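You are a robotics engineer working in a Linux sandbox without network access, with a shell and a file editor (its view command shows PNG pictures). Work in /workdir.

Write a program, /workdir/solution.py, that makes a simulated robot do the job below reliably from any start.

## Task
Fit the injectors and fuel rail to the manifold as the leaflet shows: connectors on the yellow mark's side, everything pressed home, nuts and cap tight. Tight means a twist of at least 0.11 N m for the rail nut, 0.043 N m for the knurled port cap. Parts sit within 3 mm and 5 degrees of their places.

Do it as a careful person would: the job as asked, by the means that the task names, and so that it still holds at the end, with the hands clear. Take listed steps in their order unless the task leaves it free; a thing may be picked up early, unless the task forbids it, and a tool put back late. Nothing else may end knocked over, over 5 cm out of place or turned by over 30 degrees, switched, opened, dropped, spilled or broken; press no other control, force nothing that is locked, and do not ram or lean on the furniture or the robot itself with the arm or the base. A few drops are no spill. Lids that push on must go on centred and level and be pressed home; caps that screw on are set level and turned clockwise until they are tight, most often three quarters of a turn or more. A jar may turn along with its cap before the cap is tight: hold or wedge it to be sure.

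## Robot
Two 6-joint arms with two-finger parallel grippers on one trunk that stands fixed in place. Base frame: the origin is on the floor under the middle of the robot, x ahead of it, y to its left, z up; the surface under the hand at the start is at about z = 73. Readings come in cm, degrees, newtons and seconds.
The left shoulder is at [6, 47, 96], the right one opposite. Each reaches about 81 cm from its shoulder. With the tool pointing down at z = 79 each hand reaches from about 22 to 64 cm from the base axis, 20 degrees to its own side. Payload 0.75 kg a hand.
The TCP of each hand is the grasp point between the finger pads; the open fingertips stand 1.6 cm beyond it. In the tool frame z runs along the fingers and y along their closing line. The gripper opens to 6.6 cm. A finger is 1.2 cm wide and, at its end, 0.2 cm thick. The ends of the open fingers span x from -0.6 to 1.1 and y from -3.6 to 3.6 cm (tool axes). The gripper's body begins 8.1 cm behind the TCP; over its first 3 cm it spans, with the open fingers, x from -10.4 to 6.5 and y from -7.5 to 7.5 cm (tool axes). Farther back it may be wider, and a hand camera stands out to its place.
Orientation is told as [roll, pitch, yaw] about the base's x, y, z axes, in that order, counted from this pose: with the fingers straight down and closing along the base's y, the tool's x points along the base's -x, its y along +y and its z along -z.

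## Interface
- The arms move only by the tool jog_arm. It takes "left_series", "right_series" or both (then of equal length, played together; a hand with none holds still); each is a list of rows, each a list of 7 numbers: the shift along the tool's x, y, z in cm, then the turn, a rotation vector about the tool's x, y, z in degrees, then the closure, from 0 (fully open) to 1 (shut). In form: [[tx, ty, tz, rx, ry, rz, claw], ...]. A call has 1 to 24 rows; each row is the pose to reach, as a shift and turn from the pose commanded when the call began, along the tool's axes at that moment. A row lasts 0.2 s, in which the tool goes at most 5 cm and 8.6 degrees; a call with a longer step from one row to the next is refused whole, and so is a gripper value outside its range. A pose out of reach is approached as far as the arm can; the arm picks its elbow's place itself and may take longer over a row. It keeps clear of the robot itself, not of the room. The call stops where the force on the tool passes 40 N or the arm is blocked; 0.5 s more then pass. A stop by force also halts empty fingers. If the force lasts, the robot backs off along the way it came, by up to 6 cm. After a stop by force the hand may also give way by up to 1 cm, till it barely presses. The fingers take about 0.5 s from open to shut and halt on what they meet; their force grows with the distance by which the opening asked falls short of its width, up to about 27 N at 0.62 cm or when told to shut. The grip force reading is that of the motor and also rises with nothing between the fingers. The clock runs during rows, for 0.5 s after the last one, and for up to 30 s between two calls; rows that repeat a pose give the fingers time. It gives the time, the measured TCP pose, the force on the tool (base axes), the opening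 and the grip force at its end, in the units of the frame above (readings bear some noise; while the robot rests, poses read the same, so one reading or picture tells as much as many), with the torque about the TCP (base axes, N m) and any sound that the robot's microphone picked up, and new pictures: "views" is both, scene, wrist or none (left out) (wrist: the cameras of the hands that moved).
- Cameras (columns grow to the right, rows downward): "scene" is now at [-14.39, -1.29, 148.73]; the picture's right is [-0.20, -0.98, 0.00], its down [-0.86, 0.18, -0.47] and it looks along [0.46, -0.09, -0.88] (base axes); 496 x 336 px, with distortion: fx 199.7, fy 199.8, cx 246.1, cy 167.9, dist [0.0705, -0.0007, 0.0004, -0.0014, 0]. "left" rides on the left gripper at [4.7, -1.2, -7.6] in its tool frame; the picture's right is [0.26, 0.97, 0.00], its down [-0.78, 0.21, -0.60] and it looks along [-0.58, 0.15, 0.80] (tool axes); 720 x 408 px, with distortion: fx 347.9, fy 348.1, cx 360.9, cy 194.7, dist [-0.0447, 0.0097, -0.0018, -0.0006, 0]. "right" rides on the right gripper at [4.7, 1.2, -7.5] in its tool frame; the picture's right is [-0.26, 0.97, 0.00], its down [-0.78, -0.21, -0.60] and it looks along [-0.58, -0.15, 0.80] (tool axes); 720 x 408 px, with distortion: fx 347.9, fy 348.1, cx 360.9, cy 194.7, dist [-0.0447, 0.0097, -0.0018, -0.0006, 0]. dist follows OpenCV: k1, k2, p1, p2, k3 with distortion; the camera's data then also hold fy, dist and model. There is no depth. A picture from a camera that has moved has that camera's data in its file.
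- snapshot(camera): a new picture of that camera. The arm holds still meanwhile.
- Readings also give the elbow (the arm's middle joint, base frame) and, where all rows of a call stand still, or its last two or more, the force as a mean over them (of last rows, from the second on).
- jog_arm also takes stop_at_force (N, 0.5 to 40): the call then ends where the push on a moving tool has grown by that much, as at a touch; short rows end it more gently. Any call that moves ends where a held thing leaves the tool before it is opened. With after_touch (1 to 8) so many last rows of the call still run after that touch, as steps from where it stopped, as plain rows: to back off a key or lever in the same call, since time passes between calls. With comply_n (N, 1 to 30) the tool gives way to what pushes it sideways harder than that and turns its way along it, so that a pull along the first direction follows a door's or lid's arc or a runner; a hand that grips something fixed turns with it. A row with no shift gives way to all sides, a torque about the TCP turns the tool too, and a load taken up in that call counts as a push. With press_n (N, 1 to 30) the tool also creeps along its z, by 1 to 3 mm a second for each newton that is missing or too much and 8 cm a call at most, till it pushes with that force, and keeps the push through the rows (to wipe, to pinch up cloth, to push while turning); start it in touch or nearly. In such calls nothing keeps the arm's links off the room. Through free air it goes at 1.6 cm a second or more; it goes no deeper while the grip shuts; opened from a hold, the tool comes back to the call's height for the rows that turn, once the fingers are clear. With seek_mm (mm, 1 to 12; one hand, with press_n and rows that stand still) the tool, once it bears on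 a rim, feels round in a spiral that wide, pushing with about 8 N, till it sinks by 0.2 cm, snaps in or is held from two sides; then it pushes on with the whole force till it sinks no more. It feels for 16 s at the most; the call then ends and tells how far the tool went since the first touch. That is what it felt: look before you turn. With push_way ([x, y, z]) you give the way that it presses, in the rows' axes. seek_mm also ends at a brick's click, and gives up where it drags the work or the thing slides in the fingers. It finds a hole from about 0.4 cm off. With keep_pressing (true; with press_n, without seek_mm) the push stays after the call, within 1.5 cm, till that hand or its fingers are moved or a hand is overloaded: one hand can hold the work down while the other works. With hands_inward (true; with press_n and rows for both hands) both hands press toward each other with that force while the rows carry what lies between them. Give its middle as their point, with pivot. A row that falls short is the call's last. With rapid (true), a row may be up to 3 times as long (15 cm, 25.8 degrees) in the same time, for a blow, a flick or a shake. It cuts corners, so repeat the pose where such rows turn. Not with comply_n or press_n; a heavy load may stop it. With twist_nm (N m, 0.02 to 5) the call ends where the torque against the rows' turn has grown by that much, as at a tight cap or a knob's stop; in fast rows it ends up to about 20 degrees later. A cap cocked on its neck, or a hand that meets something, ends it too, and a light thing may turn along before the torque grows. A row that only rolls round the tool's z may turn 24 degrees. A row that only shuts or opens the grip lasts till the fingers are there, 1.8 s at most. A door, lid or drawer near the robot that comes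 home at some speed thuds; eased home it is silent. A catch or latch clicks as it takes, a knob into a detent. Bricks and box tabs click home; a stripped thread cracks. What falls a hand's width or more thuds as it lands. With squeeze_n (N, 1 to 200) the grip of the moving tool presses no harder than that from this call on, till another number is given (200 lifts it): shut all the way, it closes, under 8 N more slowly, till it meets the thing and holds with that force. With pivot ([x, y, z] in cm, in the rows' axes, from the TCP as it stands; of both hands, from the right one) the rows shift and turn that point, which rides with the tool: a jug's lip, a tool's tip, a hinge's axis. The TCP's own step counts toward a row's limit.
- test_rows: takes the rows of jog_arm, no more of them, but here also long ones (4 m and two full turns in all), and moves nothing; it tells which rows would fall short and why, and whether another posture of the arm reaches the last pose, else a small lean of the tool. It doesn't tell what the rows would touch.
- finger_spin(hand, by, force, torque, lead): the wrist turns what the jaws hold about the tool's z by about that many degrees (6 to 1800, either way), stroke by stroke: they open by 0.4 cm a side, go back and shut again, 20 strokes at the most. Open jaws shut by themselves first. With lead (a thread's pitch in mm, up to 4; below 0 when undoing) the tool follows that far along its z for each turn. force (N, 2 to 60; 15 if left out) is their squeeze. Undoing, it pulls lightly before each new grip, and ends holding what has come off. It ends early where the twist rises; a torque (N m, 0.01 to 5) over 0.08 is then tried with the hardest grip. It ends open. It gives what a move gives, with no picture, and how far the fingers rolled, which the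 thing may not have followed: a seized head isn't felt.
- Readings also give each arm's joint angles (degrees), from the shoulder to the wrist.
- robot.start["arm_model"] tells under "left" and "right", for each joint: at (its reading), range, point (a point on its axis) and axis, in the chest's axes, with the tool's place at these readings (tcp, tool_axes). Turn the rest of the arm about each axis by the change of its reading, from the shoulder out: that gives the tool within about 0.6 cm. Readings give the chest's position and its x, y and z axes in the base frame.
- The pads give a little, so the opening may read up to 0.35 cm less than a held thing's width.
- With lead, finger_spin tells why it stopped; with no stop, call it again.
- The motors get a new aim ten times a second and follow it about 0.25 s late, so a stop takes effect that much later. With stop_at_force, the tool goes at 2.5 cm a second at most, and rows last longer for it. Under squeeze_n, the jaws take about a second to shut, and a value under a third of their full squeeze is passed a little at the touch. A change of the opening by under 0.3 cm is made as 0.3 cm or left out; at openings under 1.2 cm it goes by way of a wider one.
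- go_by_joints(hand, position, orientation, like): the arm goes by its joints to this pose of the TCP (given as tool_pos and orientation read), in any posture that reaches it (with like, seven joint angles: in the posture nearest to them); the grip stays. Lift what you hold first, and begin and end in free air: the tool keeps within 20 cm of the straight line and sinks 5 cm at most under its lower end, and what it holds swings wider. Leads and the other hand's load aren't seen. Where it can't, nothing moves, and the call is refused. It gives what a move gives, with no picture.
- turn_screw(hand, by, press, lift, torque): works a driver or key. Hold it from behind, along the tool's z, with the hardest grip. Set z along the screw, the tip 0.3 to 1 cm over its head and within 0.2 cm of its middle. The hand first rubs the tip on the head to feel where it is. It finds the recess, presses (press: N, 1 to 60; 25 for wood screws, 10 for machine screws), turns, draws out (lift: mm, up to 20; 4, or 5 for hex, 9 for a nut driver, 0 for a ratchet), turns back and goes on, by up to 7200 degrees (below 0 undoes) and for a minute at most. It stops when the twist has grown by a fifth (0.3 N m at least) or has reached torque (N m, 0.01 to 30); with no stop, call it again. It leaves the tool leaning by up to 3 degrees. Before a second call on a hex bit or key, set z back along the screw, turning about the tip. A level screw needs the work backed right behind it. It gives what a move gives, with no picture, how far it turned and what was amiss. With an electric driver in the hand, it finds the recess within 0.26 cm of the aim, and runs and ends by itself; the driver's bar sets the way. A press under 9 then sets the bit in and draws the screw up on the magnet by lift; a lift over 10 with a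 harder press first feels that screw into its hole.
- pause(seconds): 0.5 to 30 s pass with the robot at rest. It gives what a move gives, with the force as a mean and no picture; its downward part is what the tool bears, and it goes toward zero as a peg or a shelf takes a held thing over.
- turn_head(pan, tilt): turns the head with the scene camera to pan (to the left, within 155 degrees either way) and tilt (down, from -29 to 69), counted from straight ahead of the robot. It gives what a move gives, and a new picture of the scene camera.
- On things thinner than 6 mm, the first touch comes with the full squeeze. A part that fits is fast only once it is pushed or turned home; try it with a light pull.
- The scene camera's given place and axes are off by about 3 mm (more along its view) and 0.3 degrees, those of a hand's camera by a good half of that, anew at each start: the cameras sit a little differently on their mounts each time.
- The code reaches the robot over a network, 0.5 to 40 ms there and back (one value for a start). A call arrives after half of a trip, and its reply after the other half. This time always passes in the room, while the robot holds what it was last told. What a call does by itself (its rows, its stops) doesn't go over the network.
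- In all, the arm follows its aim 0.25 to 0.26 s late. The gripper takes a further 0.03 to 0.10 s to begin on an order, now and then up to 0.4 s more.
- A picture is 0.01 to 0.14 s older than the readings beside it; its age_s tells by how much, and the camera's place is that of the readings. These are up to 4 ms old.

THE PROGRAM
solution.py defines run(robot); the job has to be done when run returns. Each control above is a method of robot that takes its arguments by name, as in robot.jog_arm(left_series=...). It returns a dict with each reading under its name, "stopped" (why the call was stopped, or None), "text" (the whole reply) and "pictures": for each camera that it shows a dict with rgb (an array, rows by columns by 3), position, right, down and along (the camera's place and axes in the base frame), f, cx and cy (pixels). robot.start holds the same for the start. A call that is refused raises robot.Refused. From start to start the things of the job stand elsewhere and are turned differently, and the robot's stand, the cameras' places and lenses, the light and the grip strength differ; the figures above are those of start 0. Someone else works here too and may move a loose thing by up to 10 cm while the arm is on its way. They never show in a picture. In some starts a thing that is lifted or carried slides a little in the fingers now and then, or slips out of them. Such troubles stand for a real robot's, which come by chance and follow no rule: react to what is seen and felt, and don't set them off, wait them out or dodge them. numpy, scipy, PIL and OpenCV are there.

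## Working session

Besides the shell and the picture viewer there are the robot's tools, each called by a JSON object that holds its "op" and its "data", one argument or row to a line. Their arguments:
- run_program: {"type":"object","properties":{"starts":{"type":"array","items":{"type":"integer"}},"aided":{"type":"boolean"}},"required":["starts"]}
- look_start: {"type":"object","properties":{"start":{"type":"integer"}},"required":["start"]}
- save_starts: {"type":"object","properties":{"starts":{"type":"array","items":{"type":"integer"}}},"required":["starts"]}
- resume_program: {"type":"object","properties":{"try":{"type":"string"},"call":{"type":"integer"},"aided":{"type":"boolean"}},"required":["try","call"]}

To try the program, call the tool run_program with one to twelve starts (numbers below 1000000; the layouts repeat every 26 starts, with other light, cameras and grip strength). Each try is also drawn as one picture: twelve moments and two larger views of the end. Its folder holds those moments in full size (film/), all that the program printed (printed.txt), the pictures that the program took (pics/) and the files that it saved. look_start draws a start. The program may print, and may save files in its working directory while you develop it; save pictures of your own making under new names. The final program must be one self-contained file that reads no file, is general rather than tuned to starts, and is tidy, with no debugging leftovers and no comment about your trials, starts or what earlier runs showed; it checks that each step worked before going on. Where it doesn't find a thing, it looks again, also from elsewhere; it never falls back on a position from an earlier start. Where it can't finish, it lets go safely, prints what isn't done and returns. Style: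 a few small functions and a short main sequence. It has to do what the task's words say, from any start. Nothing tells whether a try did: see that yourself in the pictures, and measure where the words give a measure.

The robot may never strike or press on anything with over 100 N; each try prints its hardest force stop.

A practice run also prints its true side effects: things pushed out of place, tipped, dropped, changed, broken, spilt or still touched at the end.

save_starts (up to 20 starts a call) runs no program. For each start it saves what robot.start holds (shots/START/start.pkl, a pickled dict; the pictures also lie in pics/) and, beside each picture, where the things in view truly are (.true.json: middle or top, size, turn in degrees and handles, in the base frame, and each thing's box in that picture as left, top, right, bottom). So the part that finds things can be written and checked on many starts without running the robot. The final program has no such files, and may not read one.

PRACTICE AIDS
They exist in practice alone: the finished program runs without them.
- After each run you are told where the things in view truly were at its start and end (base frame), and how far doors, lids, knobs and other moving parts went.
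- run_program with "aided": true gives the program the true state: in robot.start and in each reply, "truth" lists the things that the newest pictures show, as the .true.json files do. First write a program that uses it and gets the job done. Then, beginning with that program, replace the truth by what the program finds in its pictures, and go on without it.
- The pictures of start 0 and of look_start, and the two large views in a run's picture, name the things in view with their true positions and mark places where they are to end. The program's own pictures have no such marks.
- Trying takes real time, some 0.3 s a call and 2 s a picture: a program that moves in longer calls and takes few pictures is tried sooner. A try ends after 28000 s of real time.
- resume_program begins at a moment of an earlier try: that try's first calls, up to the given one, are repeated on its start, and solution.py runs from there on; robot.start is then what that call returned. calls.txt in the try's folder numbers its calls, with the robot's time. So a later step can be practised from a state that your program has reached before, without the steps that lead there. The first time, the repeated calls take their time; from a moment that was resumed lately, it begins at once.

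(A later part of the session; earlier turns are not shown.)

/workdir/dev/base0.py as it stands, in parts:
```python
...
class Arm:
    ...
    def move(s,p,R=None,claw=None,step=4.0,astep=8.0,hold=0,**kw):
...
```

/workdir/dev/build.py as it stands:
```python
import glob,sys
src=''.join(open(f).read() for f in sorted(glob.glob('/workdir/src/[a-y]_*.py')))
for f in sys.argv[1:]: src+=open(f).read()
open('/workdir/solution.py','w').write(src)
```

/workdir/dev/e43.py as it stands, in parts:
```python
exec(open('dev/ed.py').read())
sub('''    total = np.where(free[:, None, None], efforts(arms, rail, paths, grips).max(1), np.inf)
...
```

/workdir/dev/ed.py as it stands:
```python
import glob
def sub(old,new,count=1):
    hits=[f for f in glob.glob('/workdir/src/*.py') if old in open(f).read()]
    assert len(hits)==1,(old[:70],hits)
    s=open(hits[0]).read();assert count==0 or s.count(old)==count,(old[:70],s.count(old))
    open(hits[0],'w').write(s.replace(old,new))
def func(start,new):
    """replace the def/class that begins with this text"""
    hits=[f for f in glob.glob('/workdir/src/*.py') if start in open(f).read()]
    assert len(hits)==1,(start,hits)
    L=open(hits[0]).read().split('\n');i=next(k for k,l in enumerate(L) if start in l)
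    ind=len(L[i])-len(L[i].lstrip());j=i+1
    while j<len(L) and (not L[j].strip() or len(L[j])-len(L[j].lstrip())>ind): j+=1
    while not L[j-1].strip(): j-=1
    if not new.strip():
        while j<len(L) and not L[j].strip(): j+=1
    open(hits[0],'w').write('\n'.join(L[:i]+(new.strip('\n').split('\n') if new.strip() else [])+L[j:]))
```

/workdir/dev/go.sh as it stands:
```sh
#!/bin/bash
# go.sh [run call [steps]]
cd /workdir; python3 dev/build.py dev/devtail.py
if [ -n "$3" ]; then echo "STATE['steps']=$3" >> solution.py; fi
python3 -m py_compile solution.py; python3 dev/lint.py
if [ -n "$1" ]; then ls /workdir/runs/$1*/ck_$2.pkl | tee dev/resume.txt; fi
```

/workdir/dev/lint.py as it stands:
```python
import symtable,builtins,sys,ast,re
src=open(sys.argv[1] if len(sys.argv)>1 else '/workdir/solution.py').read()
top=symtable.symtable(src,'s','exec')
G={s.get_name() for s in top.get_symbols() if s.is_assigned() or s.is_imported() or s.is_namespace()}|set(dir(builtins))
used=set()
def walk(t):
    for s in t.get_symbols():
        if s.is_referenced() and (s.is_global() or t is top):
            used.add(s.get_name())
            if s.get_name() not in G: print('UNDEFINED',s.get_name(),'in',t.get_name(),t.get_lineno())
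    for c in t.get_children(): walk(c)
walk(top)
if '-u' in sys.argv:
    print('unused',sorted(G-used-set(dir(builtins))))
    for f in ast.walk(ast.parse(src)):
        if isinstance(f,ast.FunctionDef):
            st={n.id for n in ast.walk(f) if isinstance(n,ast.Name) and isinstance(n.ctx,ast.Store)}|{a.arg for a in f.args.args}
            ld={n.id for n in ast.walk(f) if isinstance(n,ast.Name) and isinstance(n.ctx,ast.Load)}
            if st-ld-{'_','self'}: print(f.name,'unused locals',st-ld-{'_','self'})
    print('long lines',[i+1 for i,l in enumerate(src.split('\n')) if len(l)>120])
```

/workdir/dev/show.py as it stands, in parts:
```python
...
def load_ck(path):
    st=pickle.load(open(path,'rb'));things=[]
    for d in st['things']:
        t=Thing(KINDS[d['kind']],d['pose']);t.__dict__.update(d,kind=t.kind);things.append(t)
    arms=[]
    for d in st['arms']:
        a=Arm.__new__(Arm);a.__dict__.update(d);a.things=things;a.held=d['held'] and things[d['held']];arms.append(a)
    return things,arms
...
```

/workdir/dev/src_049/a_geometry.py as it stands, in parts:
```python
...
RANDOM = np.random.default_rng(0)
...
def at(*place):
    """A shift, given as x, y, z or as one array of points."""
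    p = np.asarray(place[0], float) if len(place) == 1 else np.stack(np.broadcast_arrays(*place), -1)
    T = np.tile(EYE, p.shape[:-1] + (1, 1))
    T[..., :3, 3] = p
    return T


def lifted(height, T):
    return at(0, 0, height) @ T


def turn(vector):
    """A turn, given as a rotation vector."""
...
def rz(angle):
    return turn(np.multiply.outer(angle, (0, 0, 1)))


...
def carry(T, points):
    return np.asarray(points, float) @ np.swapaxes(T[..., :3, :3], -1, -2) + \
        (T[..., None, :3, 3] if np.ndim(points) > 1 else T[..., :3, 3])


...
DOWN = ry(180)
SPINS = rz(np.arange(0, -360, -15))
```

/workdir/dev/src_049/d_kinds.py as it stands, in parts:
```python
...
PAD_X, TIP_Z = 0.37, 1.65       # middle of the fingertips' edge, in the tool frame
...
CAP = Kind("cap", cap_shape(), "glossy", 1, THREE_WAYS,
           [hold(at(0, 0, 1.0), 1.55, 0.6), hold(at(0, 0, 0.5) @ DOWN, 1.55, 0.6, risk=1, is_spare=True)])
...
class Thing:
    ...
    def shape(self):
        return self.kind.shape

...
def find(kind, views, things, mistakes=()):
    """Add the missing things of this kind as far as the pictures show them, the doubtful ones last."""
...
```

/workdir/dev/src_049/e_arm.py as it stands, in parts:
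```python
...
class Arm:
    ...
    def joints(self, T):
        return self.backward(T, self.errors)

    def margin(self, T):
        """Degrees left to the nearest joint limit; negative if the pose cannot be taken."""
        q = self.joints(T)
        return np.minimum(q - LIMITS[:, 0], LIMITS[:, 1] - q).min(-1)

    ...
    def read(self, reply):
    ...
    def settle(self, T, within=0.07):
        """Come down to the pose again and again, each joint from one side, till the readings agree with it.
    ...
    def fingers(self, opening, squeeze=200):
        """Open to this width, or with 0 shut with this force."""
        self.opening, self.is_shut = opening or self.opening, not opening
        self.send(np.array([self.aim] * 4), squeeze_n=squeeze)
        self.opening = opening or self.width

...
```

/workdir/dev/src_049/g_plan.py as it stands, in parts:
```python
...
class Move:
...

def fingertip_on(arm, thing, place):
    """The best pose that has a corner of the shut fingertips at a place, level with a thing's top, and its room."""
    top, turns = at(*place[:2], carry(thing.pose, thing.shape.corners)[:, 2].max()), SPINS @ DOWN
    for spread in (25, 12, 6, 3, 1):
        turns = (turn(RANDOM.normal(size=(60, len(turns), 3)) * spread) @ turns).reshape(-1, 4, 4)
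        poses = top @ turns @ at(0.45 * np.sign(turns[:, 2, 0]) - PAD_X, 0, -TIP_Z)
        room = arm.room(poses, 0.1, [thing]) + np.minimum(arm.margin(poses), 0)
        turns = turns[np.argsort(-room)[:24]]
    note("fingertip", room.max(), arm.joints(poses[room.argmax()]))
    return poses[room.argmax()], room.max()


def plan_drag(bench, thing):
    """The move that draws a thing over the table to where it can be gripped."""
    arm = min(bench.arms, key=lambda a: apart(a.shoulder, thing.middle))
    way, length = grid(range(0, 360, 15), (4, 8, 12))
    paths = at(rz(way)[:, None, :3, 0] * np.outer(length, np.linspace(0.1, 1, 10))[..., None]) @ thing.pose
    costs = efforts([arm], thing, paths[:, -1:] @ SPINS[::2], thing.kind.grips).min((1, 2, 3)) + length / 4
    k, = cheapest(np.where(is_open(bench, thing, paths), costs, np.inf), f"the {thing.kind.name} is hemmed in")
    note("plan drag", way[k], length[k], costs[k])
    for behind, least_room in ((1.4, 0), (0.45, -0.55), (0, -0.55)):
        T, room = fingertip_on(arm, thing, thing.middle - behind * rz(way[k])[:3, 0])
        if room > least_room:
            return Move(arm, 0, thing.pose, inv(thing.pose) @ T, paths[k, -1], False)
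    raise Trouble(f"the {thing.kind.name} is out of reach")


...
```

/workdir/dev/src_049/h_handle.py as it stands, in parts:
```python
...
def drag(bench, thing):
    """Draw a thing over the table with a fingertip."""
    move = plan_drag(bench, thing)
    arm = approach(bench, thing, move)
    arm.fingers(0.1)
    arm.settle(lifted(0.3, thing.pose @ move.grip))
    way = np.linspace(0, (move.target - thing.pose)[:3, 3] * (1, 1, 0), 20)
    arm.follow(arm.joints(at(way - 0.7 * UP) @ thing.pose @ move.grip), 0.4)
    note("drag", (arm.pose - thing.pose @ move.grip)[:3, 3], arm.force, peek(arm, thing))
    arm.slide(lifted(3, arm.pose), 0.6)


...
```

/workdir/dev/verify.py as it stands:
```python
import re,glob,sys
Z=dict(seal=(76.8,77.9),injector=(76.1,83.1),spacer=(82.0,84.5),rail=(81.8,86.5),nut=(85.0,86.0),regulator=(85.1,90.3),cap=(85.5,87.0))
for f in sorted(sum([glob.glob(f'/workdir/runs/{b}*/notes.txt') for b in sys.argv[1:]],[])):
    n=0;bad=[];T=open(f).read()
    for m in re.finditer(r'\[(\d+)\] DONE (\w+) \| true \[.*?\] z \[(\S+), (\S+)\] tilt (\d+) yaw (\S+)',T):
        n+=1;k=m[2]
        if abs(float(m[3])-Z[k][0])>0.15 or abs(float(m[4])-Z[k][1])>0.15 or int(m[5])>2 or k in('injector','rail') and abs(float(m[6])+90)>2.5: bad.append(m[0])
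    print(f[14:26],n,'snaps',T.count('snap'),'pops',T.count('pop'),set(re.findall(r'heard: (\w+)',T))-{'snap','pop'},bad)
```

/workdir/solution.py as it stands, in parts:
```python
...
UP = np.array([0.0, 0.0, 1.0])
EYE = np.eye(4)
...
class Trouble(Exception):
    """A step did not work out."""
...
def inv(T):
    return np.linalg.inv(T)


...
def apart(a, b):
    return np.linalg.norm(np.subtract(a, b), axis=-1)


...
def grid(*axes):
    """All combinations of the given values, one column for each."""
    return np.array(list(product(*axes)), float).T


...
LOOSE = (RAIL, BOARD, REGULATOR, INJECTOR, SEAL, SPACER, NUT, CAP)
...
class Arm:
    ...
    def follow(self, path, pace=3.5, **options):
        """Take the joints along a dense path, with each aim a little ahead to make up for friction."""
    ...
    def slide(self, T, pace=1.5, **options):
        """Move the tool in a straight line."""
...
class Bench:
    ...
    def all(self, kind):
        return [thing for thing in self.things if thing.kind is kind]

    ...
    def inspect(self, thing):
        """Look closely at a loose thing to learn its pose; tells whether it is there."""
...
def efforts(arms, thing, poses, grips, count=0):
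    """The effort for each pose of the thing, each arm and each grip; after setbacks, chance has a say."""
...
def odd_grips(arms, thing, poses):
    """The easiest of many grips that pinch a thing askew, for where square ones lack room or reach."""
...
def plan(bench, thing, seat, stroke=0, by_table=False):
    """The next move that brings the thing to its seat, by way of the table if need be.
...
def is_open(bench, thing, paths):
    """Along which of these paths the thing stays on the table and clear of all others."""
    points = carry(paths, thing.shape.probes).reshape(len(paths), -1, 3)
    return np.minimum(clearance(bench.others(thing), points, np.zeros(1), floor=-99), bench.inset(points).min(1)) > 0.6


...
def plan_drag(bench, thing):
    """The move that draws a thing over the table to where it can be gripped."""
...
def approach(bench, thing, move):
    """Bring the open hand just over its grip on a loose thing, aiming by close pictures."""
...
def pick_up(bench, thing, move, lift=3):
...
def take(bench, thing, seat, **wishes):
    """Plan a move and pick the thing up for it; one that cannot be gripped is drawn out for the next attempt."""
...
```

```bash
cd /workdir; cat > /tmp/e.py <<'E'
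exec(open('dev/ed.py').read())
func("def fingertip_on",'''def rake(arm, thing, way, opening, depth):
    """The best tool pose to draw a thing this way, and its room.

    The two fingertips reach down abreast behind the thing by depth; with no depth, their corner rests on its top.
    """
    place = thing.middle - (0.45 + 1.2 * depth) * way
    top, turns = at(*place[:2], carry(thing.pose, thing.shape.corners)[:, 2].max()), SPINS @ DOWN
    for spread in (25, 12, 6, 3, 1):
        turns = (turn(RANDOM.normal(size=(60, len(turns), 3)) * spread) @ turns).reshape(-1, 4, 4)
        poses = top @ turns @ at(0.45 * np.sign(turns[:, 2, 0]) * (not depth) - PAD_X, 0, depth - TIP_Z)
        room = arm.room(poses, opening, [thing], 0.2) + np.minimum(arm.margin(poses), 0)
        room -= depth * np.abs(turns[:, :3, 1] @ way)
        turns = turns[np.argsort(-room)[:24]]
    note("rake", opening, depth, room.max(), arm.joints(poses[room.argmax()]), turns[0, :3, 1] @ way, turns[0, 2, 1:3])
    return lifted(0.6 * depth, poses[room.argmax()]), room.max()
''')
sub('''    for behind, least_room in ((1.4, 0), (0.45, -0.55), (0, -0.55)):
        T, room = fingertip_on(arm, thing, thing.middle - behind * rz(way[k])[:3, 0])
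        if room > least_room:
            return Move(arm, 0, thing.pose,''','''    for opening, depth in ((0.9, 1.1), (0.1, 1.1), (0.1, 0)):
        T, room = rake(arm, thing, rz(way[k])[:3, 0], opening, depth)
        if room > -0.55:
            return Move(arm, opening, thing.pose,''')
sub("    arm.fingers(0.1)\n    arm.settle(lifted(0.3","    arm.fingers(move.width)\n    arm.settle(lifted(0.3")
E
python3 /tmp/e.py; cat > dev/t122.py <<'E'
exec(open('/workdir/dev/show.py').read().split("if __name__")[0])
things,arms=load_ck(sorted(glob.glob('runs/049_start70/ck_14*.pkl'))[0]);M=things[1].pose
cap=[t for t in things if t.kind is CAP][0];arm=arms[1]
_n=note
for x,y in ((60.2,-4.4),(60.4,-6),(60.4,-7.8),(60.5,-9),(60.5,-10.9),(62.9,-8.9),(63.3,-10.6)):
  for w in (270,285):
    cap.pose=at(x,y,73)
    out=[]
    def note(*a): out.append(f"{a[3]:.2f} a{a[5]:.2f} {a[6]}")
    for o,d in ((0.9,1.1),(0.9,0.6),(0.1,1.1),(0.1,0)): rake(arm,cap,rz(w)[:3,0],o,d)
    print(x,y,w,' | '.join(out))
E
python3 dev/t122.py
```

```text
60.2 -4.4 270 -2.35 a-0.13 [ 0.6  -0.67] | -1.72 a-0.20 [ 0.54 -0.75] | -2.16 a-0.25 [ 0.64 -0.71] | -0.39 a-0.76 [ 0.26 -0.78]
60.2 -4.4 285 -2.26 a0.00 [ 0.58 -0.73] | -1.70 a-0.01 [ 0.53 -0.77] | -1.96 a-0.00 [ 0.59 -0.71] | -0.41 a-0.88 [ 0.28 -0.78]
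60.4 -6 270 -1.70 a-0.11 [ 0.5  -0.75] | -1.09 a-0.80 [ 0.48 -0.75] | -1.43 a-0.15 [ 0.51 -0.76] | 0.20 a-0.83 [ 0.42 -0.79]
60.4 -6 285 -1.80 a0.02 [ 0.5 -0.8] | -1.22 a-0.86 [ 0.47 -0.75] | -1.45 a0.06 [ 0.49 -0.78] | 0.15 a-0.89 [ 0.42 -0.79]
60.4 -7.8 270 -1.34 a-0.07 [ 0.4  -0.82] | -0.71 a-0.82 [ 0.47 -0.79] | -0.96 a-0.08 [ 0.4  -0.82] | 0.20 a-0.90 [ 0.33 -0.86]
60.4 -7.8 285 -1.44 a-0.00 [ 0.44 -0.82] | -0.92 a-0.86 [ 0.49 -0.78] | -1.10 a0.03 [ 0.43 -0.82] | 0.20 a-0.90 [ 0.41 -0.82]
60.5 -9 270 -1.09 a-0.07 [ 0.36 -0.83] | -0.49 a-0.79 [ 0.5  -0.78] | -0.71 a-0.09 [ 0.36 -0.83] | 0.20 a-0.83 [ 0.38 -0.83]
60.5 -9 285 -1.22 a-0.00 [ 0.41 -0.84] | -0.72 a-0.85 [ 0.52 -0.77] | -0.87 a0.03 [ 0.39 -0.84] | 0.20 a-0.95 [ 0.27 -0.87]
60.5 -10.9 270 -0.84 a-0.10 [ 0.3  -0.85] | -0.23 a-0.72 [ 0.64 -0.7 ] | -0.45 a-0.10 [ 0.3  -0.86] | 0.20 a-0.84 [ 0.52 -0.81]
60.5 -10.9 285 -0.94 a-0.00 [ 0.34 -0.87] | -0.43 a-0.77 [ 0.63 -0.72] | -0.58 a0.01 [ 0.34 -0.85] | 0.20 a-0.01 [ 0.33 -0.86]
62.9 -8.9 270 -0.61 a-0.11 [-0.44 -0.75] | 0.17 a0.05 [ 0.43 -0.82] | -0.60 a-0.11 [-0.43 -0.75] | 0.20 a-0.70 [ 0.58 -0.79]
62.9 -8.9 285 -0.63 a-0.30 [-0.42 -0.76] | 0.13 a-0.12 [-0.47 -0.81] | -0.64 a-0.31 [-0.41 -0.76] | 0.20 a-0.61 [ 0.57 -0.79]
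63.3 -10.6 270 -0.07 a-0.20 [ 0.64 -0.65] | 0.20 a-0.00 [ 0.41 -0.79] | -0.03 a-0.21 [ 0.64 -0.65] | 0.20 a-0.34 [ 0.49 -0.85]
63.3 -10.6 285 0.09 a-0.02 [ 0.58 -0.7 ] | 0.20 a0.00 [ 0.51 -0.82] | 0.20 a-0.00 [ 0.61 -0.66] | 0.20 a-0.59 [-0.21 -0.56]
```

```bash
cd /workdir; cat > dev/t123.py <<'E'
import glob,re
for f in sorted(glob.glob('/workdir/runs/03[6-9]*/notes.txt')+glob.glob('/workdir/runs/04[0-9]*/notes.txt')):
    L=open(f).read().split('\n')
    for i,l in enumerate(L):
        m=re.match(r'\[(\d+)\] plan (\w+) (\w+) (\w+) cost (\S+) (\S+) pitch (\S+) .*hold (\S+)',l)
        if m and float(m[5])>4.5:
            out=next((x for x in L[i+1:] if 'TROUBLE' in x or '   in hand' in x),'')
            ins=next((x for x in L[i::-1] if 'inspect' in x),'')
            print(f.split('/')[3],m[1],m[2],m[5],m[8],re.sub(r'.*true (.*?) yaw.*',r'\1',ins)[:50],'=>',out[out.find(']')+1:][:40].split('|')[0])
E
python3 dev/t123.py
```

```text
041_start54 140 regulator 12.63 w4.15s1.3 [62.1, -5.2] z [73.0, 77.1] tilt 90 =>     in hand 2 
042_start80 143 regulator 5.84 w4.15s1.8 [62.2, -5.2] z [73.0, 77.1] tilt 90 =>     in hand 2 
044_start18 260 cap 13.01 w1.55s0.7 [62.1, -6.9] z [73.0, 74.5] tilt 180 => 
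049_start104 512 injector 4.57 w1.25s0.0 [67.6, 31.3] z [73.0, 74.7] tilt 90 =>     in hand 92 
049_start116 428 seal 11.48 w1.85s0.0 [44.4, 3.8] z [73.0, 74.1] tilt 180 =>  TROUBLE the right hand is held up
049_start116 447 seal 11.38 w1.85s0.0 [45.2, 4.2] z [73.0, 74.1] tilt 180 =>  TROUBLE the left hand is held up
049_start120 1055 spacer 13.08 w1.80s0.6 [25.0, -0.5] z [72.7, 75.1] tilt 90 =>     in hand 90 
049_start18 180 cap 13.66 w1.55s1.3 [62.9, -8.9] z [73.0, 74.6] tilt 90 =>     in hand 1 
049_start44 194 cap 13.97 w1.55s1.5 [60.5, -10.9] z [72.8, 74.8] tilt 90 =>  TROUBLE the fingers missed the cap
049_start44 216 cap 14.58 w1.55s1.5 [60.6, -8.7] z [73.0, 74.5] tilt 180 =>  TROUBLE the fingers missed the cap
049_start70 220 cap 4.94 w1.55s0.4 [62.2, -7.6] z [73.0, 74.5] tilt 0 =>     in hand 1 
049_start96 240 cap 12.73 w1.55s1.0 [63.3, -10.6] z [73.0, 74.7] tilt 90 =>  TROUBLE the fingers missed the cap
049_start96 263 cap 13.61 w1.55s0.1 [64.0, -9.6] z [72.7, 74.9] tilt 90 =>  TROUBLE the cap slipped from the finger
```

```bash
cd /workdir; cat > /tmp/e.py <<'E'
exec(open('dev/ed.py').read())
func("def rake",'''def is_hard_to_grip(arms, thing, limit):
    """Whether all square grips take more effort than this; for a big thing, a grip askew will do."""
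    poses = thing.pose @ (SPINS if thing.kind.is_round else EYE[None])
    if efforts(arms, thing, poses, thing.kind.grips).min() < limit:
        return False
    return thing.kind.size < 3 or np.isinf(efforts(arms, thing, poses, odd_grips(arms, thing, poses))).all()


def fingertip_on(arm, thing, place):
    """The best tool pose that has a corner of the shut fingertips on top of a thing, over a place, and its room."""
    top, turns = at(*place[:2], carry(thing.pose, thing.shape.corners)[:, 2].max()), SPINS @ DOWN
    for spread in (25, 12, 6, 3, 1):
        turns = (turn(RANDOM.normal(size=(60, len(turns), 3)) * spread) @ turns).reshape(-1, 4, 4)
        poses = top @ turns @ at(0.45 * np.sign(turns[:, 2, 0]) - PAD_X, 0, -TIP_Z)
        margin = arm.margin(poses)
        room = arm.room(poses, 0.1, [thing], 0) + np.minimum(margin, 0.01 * margin)
        turns = turns[np.argsort(-room)[:24]]
    note("fingertip", room.max(), arm.joints(poses[room.argmax()]), turns[0, 2, :3])
    return poses[room.argmax()], room.max()
''')
func("def plan_drag",'''def plan_drag(bench, thing):
    """A stroke, too short to topple the thing, that draws it toward where it can be gripped; None if there is none."""
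    arm = min(bench.arms, key=lambda a: apart(a.shoulder, thing.middle))
    angles, lengths = grid(range(0, 360, 15), (4, 8, 12))
    ways = rz(angles)[:, :3, 0]
    paths = at(ways[:, None] * np.outer(lengths, np.linspace(0.1, 1, 10))[..., None]) @ thing.pose
    costs = efforts([arm], thing, paths[:, -1:] @ SPINS[::2], thing.kind.grips).min((1, 2, 3)) + lengths / 8
    costs[~is_open(bench, thing, paths)] = np.inf
    way = ways[costs.argmin()]
    note("plan drag", angles[costs.argmin()], lengths[costs.argmin()], costs.min())
    T, room = fingertip_on(arm, thing, thing.middle - 0.45 * way)
    if np.isfinite(costs.min()) and room > -0.6:
        return Move(arm, 0.1, thing.pose, inv(thing.pose) @ T, at(1.8 * way) @ thing.pose, False)
''')
func("def drag",'''def draw_out(bench, thing):
    """Draw a thing that is hard to grip over the table with a fingertip, stroke by stroke, till it is easy."""
    for limit in [5] + [2] * 12:
        move = is_hard_to_grip(bench.arms, thing, limit) and plan_drag(bench, thing)
        if not move:
            return
        arm, shift = approach(bench, thing, move), (move.target - move.source)[:3, 3]
        arm.fingers(move.width)
        arm.settle(lifted(0.3, thing.pose @ move.grip))
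        arm.follow(arm.joints(at(np.linspace(0, shift, 8) - 0.7 * UP) @ thing.pose @ move.grip), 0.4)
        note("drag", (arm.pose - thing.pose @ move.grip)[:3, 3], arm.force)
        arm.slide(lifted(3, arm.pose), 0.6)
        thing.pose = at(shift) @ thing.pose
        if not bench.inspect(thing):
            raise Trouble(f"the {thing.kind.name} got away from the fingertip")
''')
func("def take",'''def take(bench, thing, seat, **wishes):
    """Plan the next move of a thing toward its seat, and pick it up for that."""
    draw_out(bench, thing)
    move = plan(bench, thing, seat, **wishes)
    pick_up(bench, thing, move)
    return move
''')
E
python3 /tmp/e.py; python3 - <<'E'
exec(open('/workdir/dev/lib.py').read())
print([(k.name,round(k.size,2)) for k in LOOSE])
E
ls runs/049_start{18,44,70,96}/ck_1[2-5]?.pkl; dev/go.sh 049_start44 145 3;  echo "STATE['limit']=450" >> solution.py
```

```text
[('rail', np.float64(34.3)), ('board', np.float64(25.16)), ('regulator', np.float64(7.8)), ('injector', np.float64(8.06)), ('seal', np.float64(2.84)), ('spacer', np.float64(3.57)), ('nut', np.float64(2.76)), ('cap', np.float64(2.63))]
runs/049_start18/ck_133.pkl
runs/049_start18/ck_157.pkl
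runs/049_start44/ck_144.pkl
runs/049_start70/ck_146.pkl
runs/049_start96/ck_150.pklls: cannot access '/workdir/runs/049_start44*/ck_145.pkl': No such file or directory
```

```bash
cd /workdir; dev/go.sh 049_start44 144 3;  echo "STATE['limit']=450" >> solution.py; cat > dev/d.sh <<'E'
#!/bin/bash
grep -v -e ' settle' -e hover -e CHECKP /workdir/runs/$1/notes.txt | grep '^\[' | awk '/inspect cap/{f=1} f' | sed 's/mine-true.*//' | cut -c1-150
E
chmod +x dev/d.sh
```

```text
/workdir/runs/049_start44/ck_144.pkl
```

{"op": "resume_program", "data": {
  "try": "049_start44",
  "call": 144,
  "aided": true
}}

```text
start 44: the program ran to its end; ended at 597 s after 232 calls; force stops 0; side effects: none; picture: runs/050_start44/film.png
truly, at the start (base frame, cm): orange injector seal middle [38.8, 15.6, 73.5], turned -135.0 degrees; orange injector seal middle [46.0, 23.9, 73.5], turned -44.0 degrees; orange injector seal middle [44.5, 30.4, 73.5], turned -112.0 degrees; orange injector seal middle [40.8, 3.6, 73.5], turned -154.0 degrees; rail spacer middle [38.4, 8.7, 74.2], turned -156.0 degrees; rail spacer middle [42.5, -20.5, 74.2], turned -100.0 degrees; red fuel rail middle [34.4, -12.4, 75.3], turned -89.0 degrees; tested injector middle [33.9, 33.4, 73.9], turned 158.0 degrees; tested injector middle [31.2, 12.1, 73.9], turned 9.0 degrees; tested injector middle [31.3, 22.9, 73.9], turned 178.0 degrees; tested injector middle [55.8, 18.0, 74.1], turned 82.0 degrees; rail nut middle [59.4, -36.5, 73.5], turned -17.0 degrees; rail nut middle [53.5, -26.5, 73.5], turned 79.0 degrees; pressure regulator middle [46.0, 36.5, 75.1], turned -150.0 degrees; knurled port cap middle [60.2, -4.2, 73.8], turned -179.0 degrees; drilled board middle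 [53.0, 32.5, 74.2], turned -90.0 degrees
truly, at the end (base frame, cm): orange injector seal middle [38.8, 15.6, 73.5], turned -135.0 degrees; orange injector seal middle [46.0, 23.9, 73.5], turned -44.0 degrees; orange injector seal middle [44.5, 30.4, 73.5], turned -112.0 degrees; orange injector seal middle [40.8, 3.6, 73.5], turned -154.0 degrees; rail spacer middle [38.4, 8.7, 74.2], turned -156.0 degrees; rail spacer middle [42.5, -20.5, 74.2], turned -100.0 degrees; red fuel rail middle [34.4, -12.4, 75.3], turned -89.0 degrees; tested injector middle [33.9, 33.4, 73.9], turned 158.0 degrees; tested injector middle [31.2, 12.1, 73.9], turned 9.0 degrees; tested injector middle [31.3, 22.9, 73.9], turned 178.0 degrees; tested injector middle [55.8, 18.0, 74.1], turned 82.0 degrees; pressure regulator middle [46.0, 36.5, 75.1], turned -150.0 degrees; knurled port cap middle [30.5, 7.6, 73.8], turned 164.0 degrees; drilled board middle [53.0, 32.5, 74.2], turned -90.0 degrees
    ~~~~~~~^^^^^^^^^^^^^^^^^^^^^^^^
  File "solution.py", line 2137, in persist
    if STATE['count'] >= STATE.get('skip', 0) + STATE.get('steps', 99): raise SystemError('enough')
                                                                        ^^^^^^^^^^^^^^^^^^^^^^^^^^^
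SystemError: enough
```

```bash
cd /workdir; dev/d.sh 050_start44
```

```text
[153] inspect cap [0.68] [60.19 -3.4  72.94] 0.43 | true [60.2, -4.2] z [73.0, 74.5] tilt 0 yaw -179 
[153] plan drag 285.0 12.0 1.77
[153] fingertip -0.49 [ 33.85  68.    42.14  26.39  39.7  -13.9 ] [-0.55  0.33 -0.77]
[165] drag [ 0.27 -0.82  0.19] [19.7 14.  -5.9]
[167] travel room -0.02 [1.75 2.77]
[173] inspect cap [0.58] [60.48 -4.42 72.95] 0.03 | true [60.5, -5.3] z [73.0, 74.5] tilt 0 yaw -179 
[173] plan drag 285.0 8.0 1.52
[173] fingertip -0.09 [33.13 67.82 41.78 24.21 41.39 -6.11] [-0.49  0.37 -0.79]
[188] drag [ 0.31 -0.72  0.11] [20.8 14.7 -4. ]
[196] inspect cap [0.6] [60.84 -5.18 73.02] 0.03 | true [60.9, -6.0] z [73.0, 74.5] tilt 0 yaw -179 
[196] plan drag 285.0 8.0 1.49
[196] fingertip 0.03 [33.33 65.43 46.71 21.72 36.65 -2.52] [-0.51  0.36 -0.78]
[208] drag [ 0.45 -1.12  0.04] [20.6 13.8 -5. ]
[215] inspect cap [0.6] [61.18 -6.26 72.96] 0.81 | true [61.2, -7.1] z [73.0, 74.5] tilt 0 yaw -178 
[215] plan drag 285.0 8.0 1.28
[215] fingertip 0.05 [33.46 62.72 52.87 18.84 30.34  3.36] [-0.52  0.36 -0.77]
[226] drag [ 0.31 -0.77  0.03] [17.2 11.2 -3.7]
[234] inspect cap [0.59] [61.43 -7.14 72.97] 0.03 | true [61.4, -8.0] z [73.0, 74.5] tilt 0 yaw -178 
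[234] plan drag 270.0 8.0 1.18
[234] fingertip 0.07 [34.22 61.23 56.1   9.72 26.31 12.23] [-0.56  0.31 -0.77]
[244] drag [-0.15 -0.95  0.08] [17.7 13.6 -5.3]
[252] inspect cap [0.57] [61.19 -8.22 73.01] 1.01 | true [61.2, -9.0] z [73.0, 74.5] tilt 0 yaw -177 
[252] plan drag 270.0 8.0 1.09
[252] fingertip 0.08 [32.42 59.91 58.73 18.97 26.78  1.44] [-0.54  0.33 -0.77]
[264] drag [-0.07 -1.11  0.07] [14.8 10.1 -3.6]
[272] inspect cap [0.54] [61.04 -9.41 72.96] 0.02 | true [61.1, -10.2] z [73.0, 74.5] tilt 0 yaw -178 
[272] plan drag 270.0 4.0 0.8
[272] fingertip 0.09 [30.63 59.03 60.53 25.61 28.2  -5.85] [-0.52  0.36 -0.77]
[286] drag [-0.22 -0.99  0.08] [17.   9.9 -5. ]
[293] inspect cap [0.55] [ 60.84 -10.42  72.92] 0.32 | true [60.9, -11.3] z [73.0, 74.5] tilt 0 yaw -177 
[293] plan drag 270.0 4.0 0.66
[293] fingertip 0.11 [29.82 57.19 65.15 30.34 24.91 -1.5 ] [-0.47  0.45 -0.76]
[304] drag [-0.14 -0.99  0.06] [13.3  7.  -3.6]
[311] inspect cap [0.6] [ 60.86 -11.38  72.87] 0.03 | true [60.8, -12.2] z [73.0, 74.5] tilt 0 yaw -177 
[311] plan drag 270.0 4.0 0.86
[311] fingertip 0.12 [31.05 55.84 67.3  14.27 22.18 22.56] [-0.44  0.44 -0.78]
[324] UNSETTLED [0.12 0.11 0.08 0.11 0.17]
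[325] drag [ 0.06 -0.92  0.13] [14.8  9.9 -4.2]
[332] inspect cap [0.5] [ 60.95 -12.3   72.94] 0.74 | true [61.0, -13.1] z [73.0, 74.5] tilt 0 yaw -176 
[332] plan drag 270.0 4.0 0.66
[332] fingertip 0.13 [ 33.29  54.95  68.2  -13.79  23.13  68.68] [-0.36  0.47 -0.8 ]
[343] drag [ 0.   -0.92  0.04] [14.2 11.  -4.9]
[350] inspect cap [0.65] [ 61.04 -13.26  72.99] 0.59 | true [61.1, -14.1] z [73.0, 74.5] tilt 0 yaw -175 
[350] plan cap right relay cost 0.49 3.3 pitch 37.5 top False hold w1.55s0.0
[361] shut 1.5 33.0 [-0.16 -0.05  0.01] [-0.07  0.04 -0.5 ]
[364] in hand 0.97 [0.03 0.   0.06] [-0.14 -0.63 -0.01]
[364]    in hand 2 | true [61.1, -14.0] z [76.0, 77.5] tilt 0 yaw -175 
[368] in hand 0.96 [-0.1   0.02  0.07] [ 0.38  5.27 -0.13]
[368]    in hand 5 | true [30.6, 6.9] z [75.3, 76.8] tilt 2 yaw 164 
[376] Traceback (most recent call last):
[376] cpu 18.02
```

```bash
cd /workdir; cat > /tmp/e.py <<'E'
exec(open('dev/ed.py').read())
sub("at(1.8 * way)","at(2.1 * way)")
sub("[5] + [2] * 12","[5] + [2] * 15")
E
python3 /tmp/e.py; dev/go.sh 049_start70 146 3;  echo "STATE['limit']=480" >> solution.py
```

```text
/workdir/runs/049_start70/ck_146.pkl
```

{"op": "resume_program", "data": {
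  "try": "049_start70",
  "call": 146,
  "aided": true
}}

```text
start 70: the program ran to its end; ended at 542 s after 183 calls; force stops 0; side effects: none; picture: runs/051_start70/film.png
truly, at the start (base frame, cm): orange injector seal middle [38.8, 15.6, 73.5], turned -135.0 degrees; orange injector seal middle [46.0, 23.9, 73.5], turned -44.0 degrees; orange injector seal middle [44.5, 30.4, 73.5], turned -112.0 degrees; orange injector seal middle [40.8, 3.6, 73.5], turned -154.0 degrees; rail spacer middle [38.4, 8.7, 74.2], turned -156.0 degrees; rail spacer middle [42.5, -20.5, 74.2], turned -100.0 degrees; red fuel rail middle [34.4, -12.4, 75.3], turned -89.0 degrees; tested injector middle [33.9, 33.4, 73.9], turned 158.0 degrees; tested injector middle [31.2, 12.1, 73.9], turned 9.0 degrees; tested injector middle [31.3, 22.9, 73.9], turned 178.0 degrees; tested injector middle [55.8, 18.0, 74.1], turned 82.0 degrees; rail nut middle [59.4, -36.5, 73.5], turned -17.0 degrees; rail nut middle [53.5, -26.5, 73.5], turned 79.0 degrees; pressure regulator middle [46.0, 36.5, 75.1], turned -150.0 degrees; knurled port cap middle [60.2, -4.2, 73.8], turned -179.0 degrees; drilled board middle [53.0, 32.5, 74.2], turned -90.0 degrees
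truly, at the end (base frame, cm): orange injector seal middle [46.0, 23.9, 73.5], turned -44.0 degrees; orange injector seal middle [40.8, 3.6, 73.5], turned -154.0 degrees; rail spacer middle [38.4, 8.7, 74.2], turned -156.0 degrees; rail spacer middle [42.5, -20.5, 74.2], turned -100.0 degrees; red fuel rail middle [34.2, -12.4, 75.3], turned -88.0 degrees; tested injector middle [33.9, 33.4, 73.9], turned 158.0 degrees; tested injector middle [31.2, 12.1, 73.9], turned 9.0 degrees; tested injector middle [31.3, 22.9, 73.9], turned 178.0 degrees; tested injector middle [55.8, 18.0, 74.1], turned 82.0 degrees; pressure regulator middle [46.0, 36.5, 75.1], turned -150.0 degrees; knurled port cap middle [36.8, 2.8, 73.8], turned -158.0 degrees; drilled board middle [53.0, 32.5, 74.2], turned -90.0 degrees; leaflet middle [78.3, -6.2, 86.3], turned -91.0 degrees
    ~~~~~~~^^^^^^^^^^^^^^^^^^^^^^^^
  File "solution.py", line 2137, in persist
    if STATE['count'] >= STATE.get('skip', 0) + STATE.get('steps', 99): raise SystemError('enough')
                                                                        ^^^^^^^^^^^^^^^^^^^^^^^^^^^
SystemError: enough
```

```bash
cd /workdir; dev/d.sh 051_start70 | grep -v -e 'plan drag' -e fingertip -e 'in hand' | sed 's/inspect cap.*true//'; dev/go.sh 049_start96 150 3;  echo "STATE['limit']=480" >> solution.py
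```

```text
[156]  [60.2, -4.2] z [73.0, 74.5] tilt 0 yaw -179 
[171] drag [-0.21 -1.52  0.12] [19.6 13.7 -5.3]
[180]  [59.9, -5.7] z [73.0, 74.5] tilt 0 yaw -179 
[195] drag [ 0.39 -1.31  0.22] [19.5 12.8 -3.8]
[202]  [60.1, -7.4] z [73.0, 74.5] tilt 0 yaw -179 
[217] drag [ 0.3  -1.16  0.06] [19.1 13.6 -4.1]
[224]  [60.3, -8.7] z [73.0, 74.5] tilt 0 yaw -179 
[236] drag [-0.19 -1.32  0.19] [18.5 11.9 -4. ]
[243]  [60.2, -10.0] z [73.0, 74.5] tilt 0 yaw -178 
[258] drag [-0.08 -1.14  0.14] [18.2 11.9 -3.4]
[265]  [60.1, -11.3] z [73.0, 74.5] tilt 0 yaw -178 
[276] drag [ 0.53 -1.16  0.18] [14.7 10.3 -5.6]
[283]  [60.6, -12.5] z [73.0, 74.5] tilt 0 yaw -178 
[295] drag [-0.08 -1.27  0.2 ] [14.3  9.9 -4.3]
[302]  [60.5, -14.0] z [73.0, 74.5] tilt 0 yaw -178 
[302] plan cap right relay cost 1.13 3.15 pitch 37.5 top True hold w1.55s0.0
[314] shut 1.48 33.1 [0.08 0.01 0.06] [0.08 0.06 0.09]
[329] Traceback (most recent call last):
[329] cpu 12.94
/workdir/runs/049_start96/ck_150.pkl
```

{"op": "resume_program", "data": {
  "try": "049_start96",
  "call": 150,
  "aided": true
}}

```text
start 96: the program ran to its end; ended at 564 s after 186 calls; force stops 0; side effects: none; picture: runs/052_start96/film.png
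truly, at the start (base frame, cm): orange injector seal middle [38.9, 15.6, 73.5], turned -135.0 degrees; orange injector seal middle [46.1, 23.9, 73.5], turned -44.0 degrees; orange injector seal middle [44.6, 30.4, 73.5], turned -112.0 degrees; orange injector seal middle [40.8, 3.6, 73.5], turned -154.0 degrees; rail spacer middle [38.4, 8.7, 74.2], turned -156.0 degrees; rail spacer middle [42.5, -20.5, 74.2], turned -100.0 degrees; red fuel rail middle [34.3, -12.4, 75.3], turned -89.0 degrees; tested injector middle [33.9, 33.4, 73.9], turned 158.0 degrees; tested injector middle [31.2, 12.1, 73.9], turned 9.0 degrees; tested injector middle [31.3, 22.9, 73.9], turned 178.0 degrees; tested injector middle [55.9, 18.0, 74.1], turned 82.0 degrees; rail nut middle [59.4, -36.5, 73.5], turned -17.0 degrees; rail nut middle [53.5, -26.5, 73.5], turned 79.0 degrees; pressure regulator middle [46.0, 36.5, 75.1], turned -150.0 degrees; knurled port cap middle [60.2, -4.3, 73.8], turned -179.0 degrees; drilled board middle [53.0, 32.5, 74.2], turned -90.0 degrees
truly, at the end (base frame, cm): orange injector seal middle [40.8, 3.6, 73.5], turned -154.0 degrees; rail spacer middle [38.4, 8.7, 74.2], turned -156.0 degrees; rail spacer middle [42.5, -20.5, 74.2], turned -100.0 degrees; red fuel rail middle [34.3, -12.4, 75.3], turned -89.0 degrees; tested injector middle [33.9, 33.4, 73.9], turned 158.0 degrees; tested injector middle [31.2, 12.1, 73.9], turned 9.0 degrees; tested injector middle [31.3, 22.9, 73.9], turned 178.0 degrees; tested injector middle [55.9, 18.0, 74.1], turned 82.0 degrees; rail nut middle [53.5, -26.5, 73.5], turned 79.0 degrees; pressure regulator middle [46.0, 36.5, 75.1], turned -150.0 degrees; knurled port cap middle [38.4, 0.4, 73.8],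 turned 104.0 degrees; drilled board middle [53.0, 32.5, 74.2], turned -90.0 degrees; leaflet middle [78.2, -6.2, 86.3], turned -91.0 degrees
    ~~~~~~~^^^^^^^^^^^^^^^^^^^^^^^^
  File "solution.py", line 2137, in persist
    if STATE['count'] >= STATE.get('skip', 0) + STATE.get('steps', 99): raise SystemError('enough')
                                                                        ^^^^^^^^^^^^^^^^^^^^^^^^^^^
SystemError: enough
```

```bash
cd /workdir; dev/d.sh 052_start96 | grep -v -e 'plan drag' -e fingertip -e 'in hand' | sed 's/inspect cap.*true//'
```

```text
[160]  [60.2, -4.3] z [73.0, 74.5] tilt 0 yaw -179 
[174] UNSETTLED [0.11 0.08 0.15 0.09 0.16]
[175] drag [-0.12 -1.3   0.11] [18.8 14.2 -4.6]
[183]  [60.2, -5.5] z [73.0, 74.5] tilt 0 yaw -179 
[198] drag [-0.19 -1.31  0.11] [19.4 13.6 -3.8]
[206]  [60.1, -6.8] z [73.0, 74.5] tilt 0 yaw -179 
[220] drag [ 0.41 -1.17  0.12] [21.3 12.7 -4.5]
[227]  [60.4, -8.2] z [73.0, 74.5] tilt 0 yaw -179 
[241] drag [-0.18 -1.24  0.13] [17.2 11.  -4. ]
[249]  [60.4, -9.4] z [73.0, 74.5] tilt 0 yaw -179 
[261] drag [-0.14 -1.1   0.08] [16.1 11.7 -2.8]
[268]  [60.4, -10.7] z [73.0, 74.5] tilt 0 yaw -179 
[280] drag [ 0.5  -1.38  0.08] [15.5  7.9 -5.8]
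[287]  [60.7, -12.2] z [73.0, 74.5] tilt 0 yaw -179 
[300] UNSETTLED [0.33 0.18 0.1  0.11 0.15]
[301] drag [ 0.1  -1.21  0.17] [14.1  7.7 -4.8]
[309]  [60.7, -13.6] z [73.0, 74.5] tilt 0 yaw -180 
[309] plan cap right relay cost 2.25 3.36 pitch 37.5 top False hold w1.55s0.0
[320] shut 1.49 28.2 [-0.18  0.    0.12] [ 0.07 -0.4  -0.03]
[336] Traceback (most recent call last):
[336] cpu 12.43
```

```bash
cd /workdir; cp -r src dev/src_052; for s in 18 110 120; do echo == $s; grep -B3 -A2 "! jog_arm stopped.*force" runs/049_start$s/notes.txt | cut -c1-190; done; python3 dev/verify.py 049 2>&1 | cut -c1-200
```

```text
== 18
[1278] manifold 0.66 [-0.08 -0.03 -0.02] [ 0.08  0.08 -0.12]
[1278] before press | true [48.6, 0.9] z [81.8, 86.5] tilt 0 yaw -90 mine-true [ 1.2 -0.1 -0.1]
[1282] settle [0.1  0.06]
[1290]    ! jog_arm stopped in row 3 (right hand): the force on the tool passed its limit at 40 N (the readings are from after the stop); 
[1290] push 4.5 [ 4. 14. 18. 19. 24. 26. -1.] [0.63 0.63 0.63 0.62 0.61 0.6  0.65] [-0.09 -0.11] [1.  0.3 3.4]
[1290] pressed -0.12 tilt 8.09
== 110
[339]    in hand 0 | true [41.4, -14.0] z [77.5, 78.6] tilt 1 yaw 147 mine-true [ 0.   0.4 -0.5]
[339] lowered [-0.01 -0.03  0.44] [-6.3 16.3  5.6]
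[344] push 6.0 [ 2.  5.  9. 14.] [0.13 0.31 0.39 0.39] [ 0.08 -0.01] [-0.6  3.4 19.6]
[347]    ! jog_arm stopped in row 4 (left hand): the force on the tool passed its limit at 40 N (the readings are from after the stop); 
[347] TROUBLE the left arm was stopped: stopped in row 4 (left hand): the force on the tool passed its limit at 40 N (the readings are from after the stop); the commanded pose is now the mea
[347] CHECKPOINT trouble cpu 72
[348]    ! jog_arm stopped in row 2 (left hand): the force on the tool passed its limit at 40 N (the readings are from after the stop); 
[354] manifold 0.66 [-0.01  0.01 -0.03] [ 0.07 -0.28 -0.09]
[354] before press | true [41.6, -14.0] z [76.8, 78.3] tilt 11 yaw 146 mine-true [-0.2  0.5 -0.3]
--
[1062] manifold 0.71 [-0.08 -0.01  0.04] [ 0.05 -0.09 -0.05]
[1062] before press | true [43.6, -9.1] z [81.8, 86.5] tilt 0 yaw -90 mine-true [-0.   0.4 -0.1]
[1067] settle [0.19 0.09 0.05]
[1074]    ! jog_arm stopped in row 3 (right hand): the force on the tool passed its limit at 40 N (the readings are from after the stop); 
[1074] push 4.5 [ 3. 14. 20. 17. 22. -3.] [0.47 0.48 0.49 0.48 0.49 0.47] [-0.11 -0.08] [-1.4 -2.3  1.9]
[1074] pressed -0.13 tilt 16.05
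== 120
[1186] manifold 0.74 [ 0.07 -0.11 -0.13] [ 0.11  0.04 -0.04]
[1186] before press | true [43.7, -4.1] z [81.8, 86.5] tilt 0 yaw -90 mine-true [-0.3 -0.2 -0.1]
[1193] UNSETTLED [0.14 0.14 0.25 0.2  0.18]
[1199]    ! jog_arm stopped in row 3 (left hand): the force on the tool passed its limit at 40 N (the readings are from after the stop); 
[1199] push 4.5 [ 4. 13. 18. 24. -2.] [0.49 0.51 0.52 0.55 0.45] [-0.   -0.04] [-2.4  5.   2.6]
[1199] pressed -0.01 tilt 39.88
049_start104 15 snaps 5 pops 0 set() ['[294] DONE seal | true [46.5, 7.0] z [76.8, 78.1] tilt 5 yaw 48']
049_start105 15 snaps 5 pops 0 {'thud'} []
049_start107 12 snaps 5 pops 0 set() ['[485] DONE seal | true [41.5, -27.0] z [76.8, 77.9] tilt 180 yaw 8']
049_start110 15 snaps 5 pops 0 set() []
049_start113 15 snaps 5 pops 0 {'thud'} ['[502] DONE seal | true [56.5, -22.1] z [76.8, 77.9] tilt 180 yaw 27']
049_start116 3 snaps 0 pops 0 set() []
049_start120 15 snaps 5 pops 0 {'thud'} []
049_start18/ 15 snaps 5 pops 0 {'thud'} ['[293] DONE seal | true [46.5, 4.0] z [76.8, 78.1] tilt 6 yaw -51', '[420] DONE seal | true [46.5, 12.0] z [76.8, 78.1] tilt 5 yaw -17']
049_start44/ 14 snaps 5 pops 0 {'thud'} []
049_start70/ 12 snaps 4 pops 0 {'thud'} []
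049_start96/ 14 snaps 5 pops 0 {'thud'} ['[648] DONE seal | true [46.5, -12.0] z [76.8, 78.1] tilt 175 yaw 129']
```

```bash
cd /workdir; awk '/DROP/{f=1} f' runs/049_start116/notes.txt | grep -v -e CHECKP | cut -c1-180 | head -36; grep -h DROP runs/049*/notes.txt | wc -l;  awk '/DROP nut/{f=1} f' runs/049_start70/notes.txt | grep -e DROP -e inspect -e TROUBLE | cut -c1-180 | head -12
```

```text
[155] DROP seal 0.48 [-6.65 16.91  9.8 ]
[157] TROUBLE the seal slipped from the fingers
[166] inspect seal [0.57] [36.3  17.11 72.95] 0.3 | true [35.9, 17.0] z [73.0, 74.1] tilt 0 yaw -18 mine-true [ 0.4  0.1 -0. ]
[166] plan seal left relay cost 0.0 4.55 pitch 7.5 top False hold w1.85s0.0
[169] hover 0.67 0.88 [-0.06  0.03 -0.09] [0.76 0.51 0.  ]
[172] hover 0.63 0.9 [-0.02  0.01  0.02] [0.81 0.37 0.  ]
[176] settle [0.11 0.25 0.04]
[177] shut 1.71 3.7 [-0.06 -0.18  0.07] [ 0.2   0.01 -0.34]
[180] SLID 0.82 [ 0.19  0.05 -0.24] [ 0.46 -0.78 -0.17]
[180]    in hand 3 | true [36.2, 17.0] z [76.2, 77.3] tilt 0 yaw -18 mine-true [ 0.3  0.3 -0.3]
[183] in hand 0.88 [ 0.03 -0.01 -0.02] [ 0.01  1.22 -0.01]
[183]    in hand 1 | true [33.9, 4.3] z [76.1, 77.3] tilt 3 yaw -89 mine-true [ 0.7  0.2 -0.4]
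[185] settle [0.12]
[196] inspect seal [0.56] [34.25  4.15 72.99] 0.24 | true [33.7, 4.1] z [73.0, 74.1] tilt 0 yaw -89 mine-true [0.5 0.  0. ]
[196] plan seal right direct cost 0.01 1.54 pitch 22.5 top True hold w1.85s0.0
[201] hover 0.67 0.84 [ 0.02 -0.01  0.14] [ 0.92 -0.32 -0.  ]
[204] hover 0.68 0.86 [0.   0.   0.09] [0.93 0.19 0.01]
[207] settle [0.18 0.06]
[208] shut 1.71 3.4 [ 0.1  -0.09  0.06] [0.04 0.09 0.1 ]
[211] in hand 0.93 [-0.01  0.   -0.1 ] [-0.29 -0.75 -0.  ]
[211]    in hand 2 | true [33.7, 4.1] z [76.0, 77.1] tilt 0 yaw -88 mine-true [0.5 0.  0.2]
[214] in hand 0.75 [-0.01  0.   -0.01] [ 0.09 -0.45  0.01]
[214]    in hand 1 | true [41.4, -13.3] z [80.1, 81.3] tilt 2 yaw -139 mine-true [ 0.8  0.1 -0. ]
[214] manifold 0.67 [-0.03  0.01  0.01] [-0.13 -0.14  0.21]
[216] settle [0.14]
[218] in hand 0.73 [-0.   -0.02 -0.07] [-0.09 -0.76 -0.14]
[218]    in hand 1 | true [41.5, -12.9] z [78.2, 79.4] tilt 1 yaw -138 mine-true [ 0.8  0.1 -0. ]
[218] manifold 0.65 [-0.04  0.   -0.01] [-0.2  -0.26  0.25]
[222] settle [0.08 0.09 0.09 0.07]
[225] in hand 0.7 [-0.01 -0.04 -0.09] [ 0.39  0.51 -0.05]
[225]    in hand 1 | true [41.4, -13.0] z [77.2, 78.4] tilt 2 yaw -138 mine-true [ 0.9  0.1 -0.1]
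[225] lowered [-0.01  0.03  0.34] [-1.6 -2.2  6.1]
[229] push 6.0 [ 3. 10. 17.] [0.2  0.25 0.25] [ 0.03 -0.07] [-3.3 -5.6 23.1]
[235] manifold 0.62 [-0.04  0.02 -0.04] [ 0.04 -0.26  0.19]
[235] before press | true [41.5, -13.0] z [76.9, 78.1] tilt 2 yaw -138 mine-true [ 0.8  0.1 -0.2]
[238] settle [0.05]
49
[1093] DROP nut 0.11 [  7.48 -23.09  11.5 ]
[1095] TROUBLE the nut slipped from the fingers
[1103] inspect nut [0.43] [ 59.45 -36.7   73.08] 1.05 | true [59.4, -36.5] z [73.0, 74.0] tilt 0 yaw -17 mine-true [ 0.  -0.2  0.1]
[1118] DROP nut 0.27 [ 14.34 -30.71  17.13]
[1120] TROUBLE the nut slipped from the fingers
[1128] inspect nut [0.04 0.03 0.  ] [ 61.16 -29.53  90.18] 12.13 | true [55.3, -20.1] z [73.0, 74.4] tilt 90 yaw -109 mine-true [  5.6 -10.7  16.4]
[1143] inspect nut [0.32] [ 55.51 -19.75  73.67] 90.57 | true [55.3, -20.1] z [73.0, 74.4] tilt 90 yaw -109 mine-true [ 0.1 -0.1 -0. ]
[1175] inspect nut [0.38] [29.01 -4.72 73.05] 0.02 | true [29.1, -4.5] z [73.0, 74.0] tilt 0 yaw -72 mine-true [-0.1 -0.2  0.1]
[1332] inspect nut [0.02 0.   0.  ] [ 55.05 -23.58  84.73] 15.89 | true [50.7, 8.0] z [85.0, 86.0] tilt 0 yaw -24 mine-true [  3.3 -31.2  -1.1]
[1419] inspect nut [0.29 0.29 0.29] [ 79.22 -32.86  73.5 ] 87.64 | true [79.4, -32.8] z [72.7, 74.7] tilt 90 yaw -84 mine-true [ 0.3 -0.1 -0.2]
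[1419] TROUBLE the nut is out of reach
[1426] inspect nut [0.29 0.3 ] [ 79.11 -32.89  73.63] 89.15 | true [79.4, -32.8] z [72.7, 74.7] tilt 90 yaw -84 mine-true [ 0.2 -0.1 -0.1]
```

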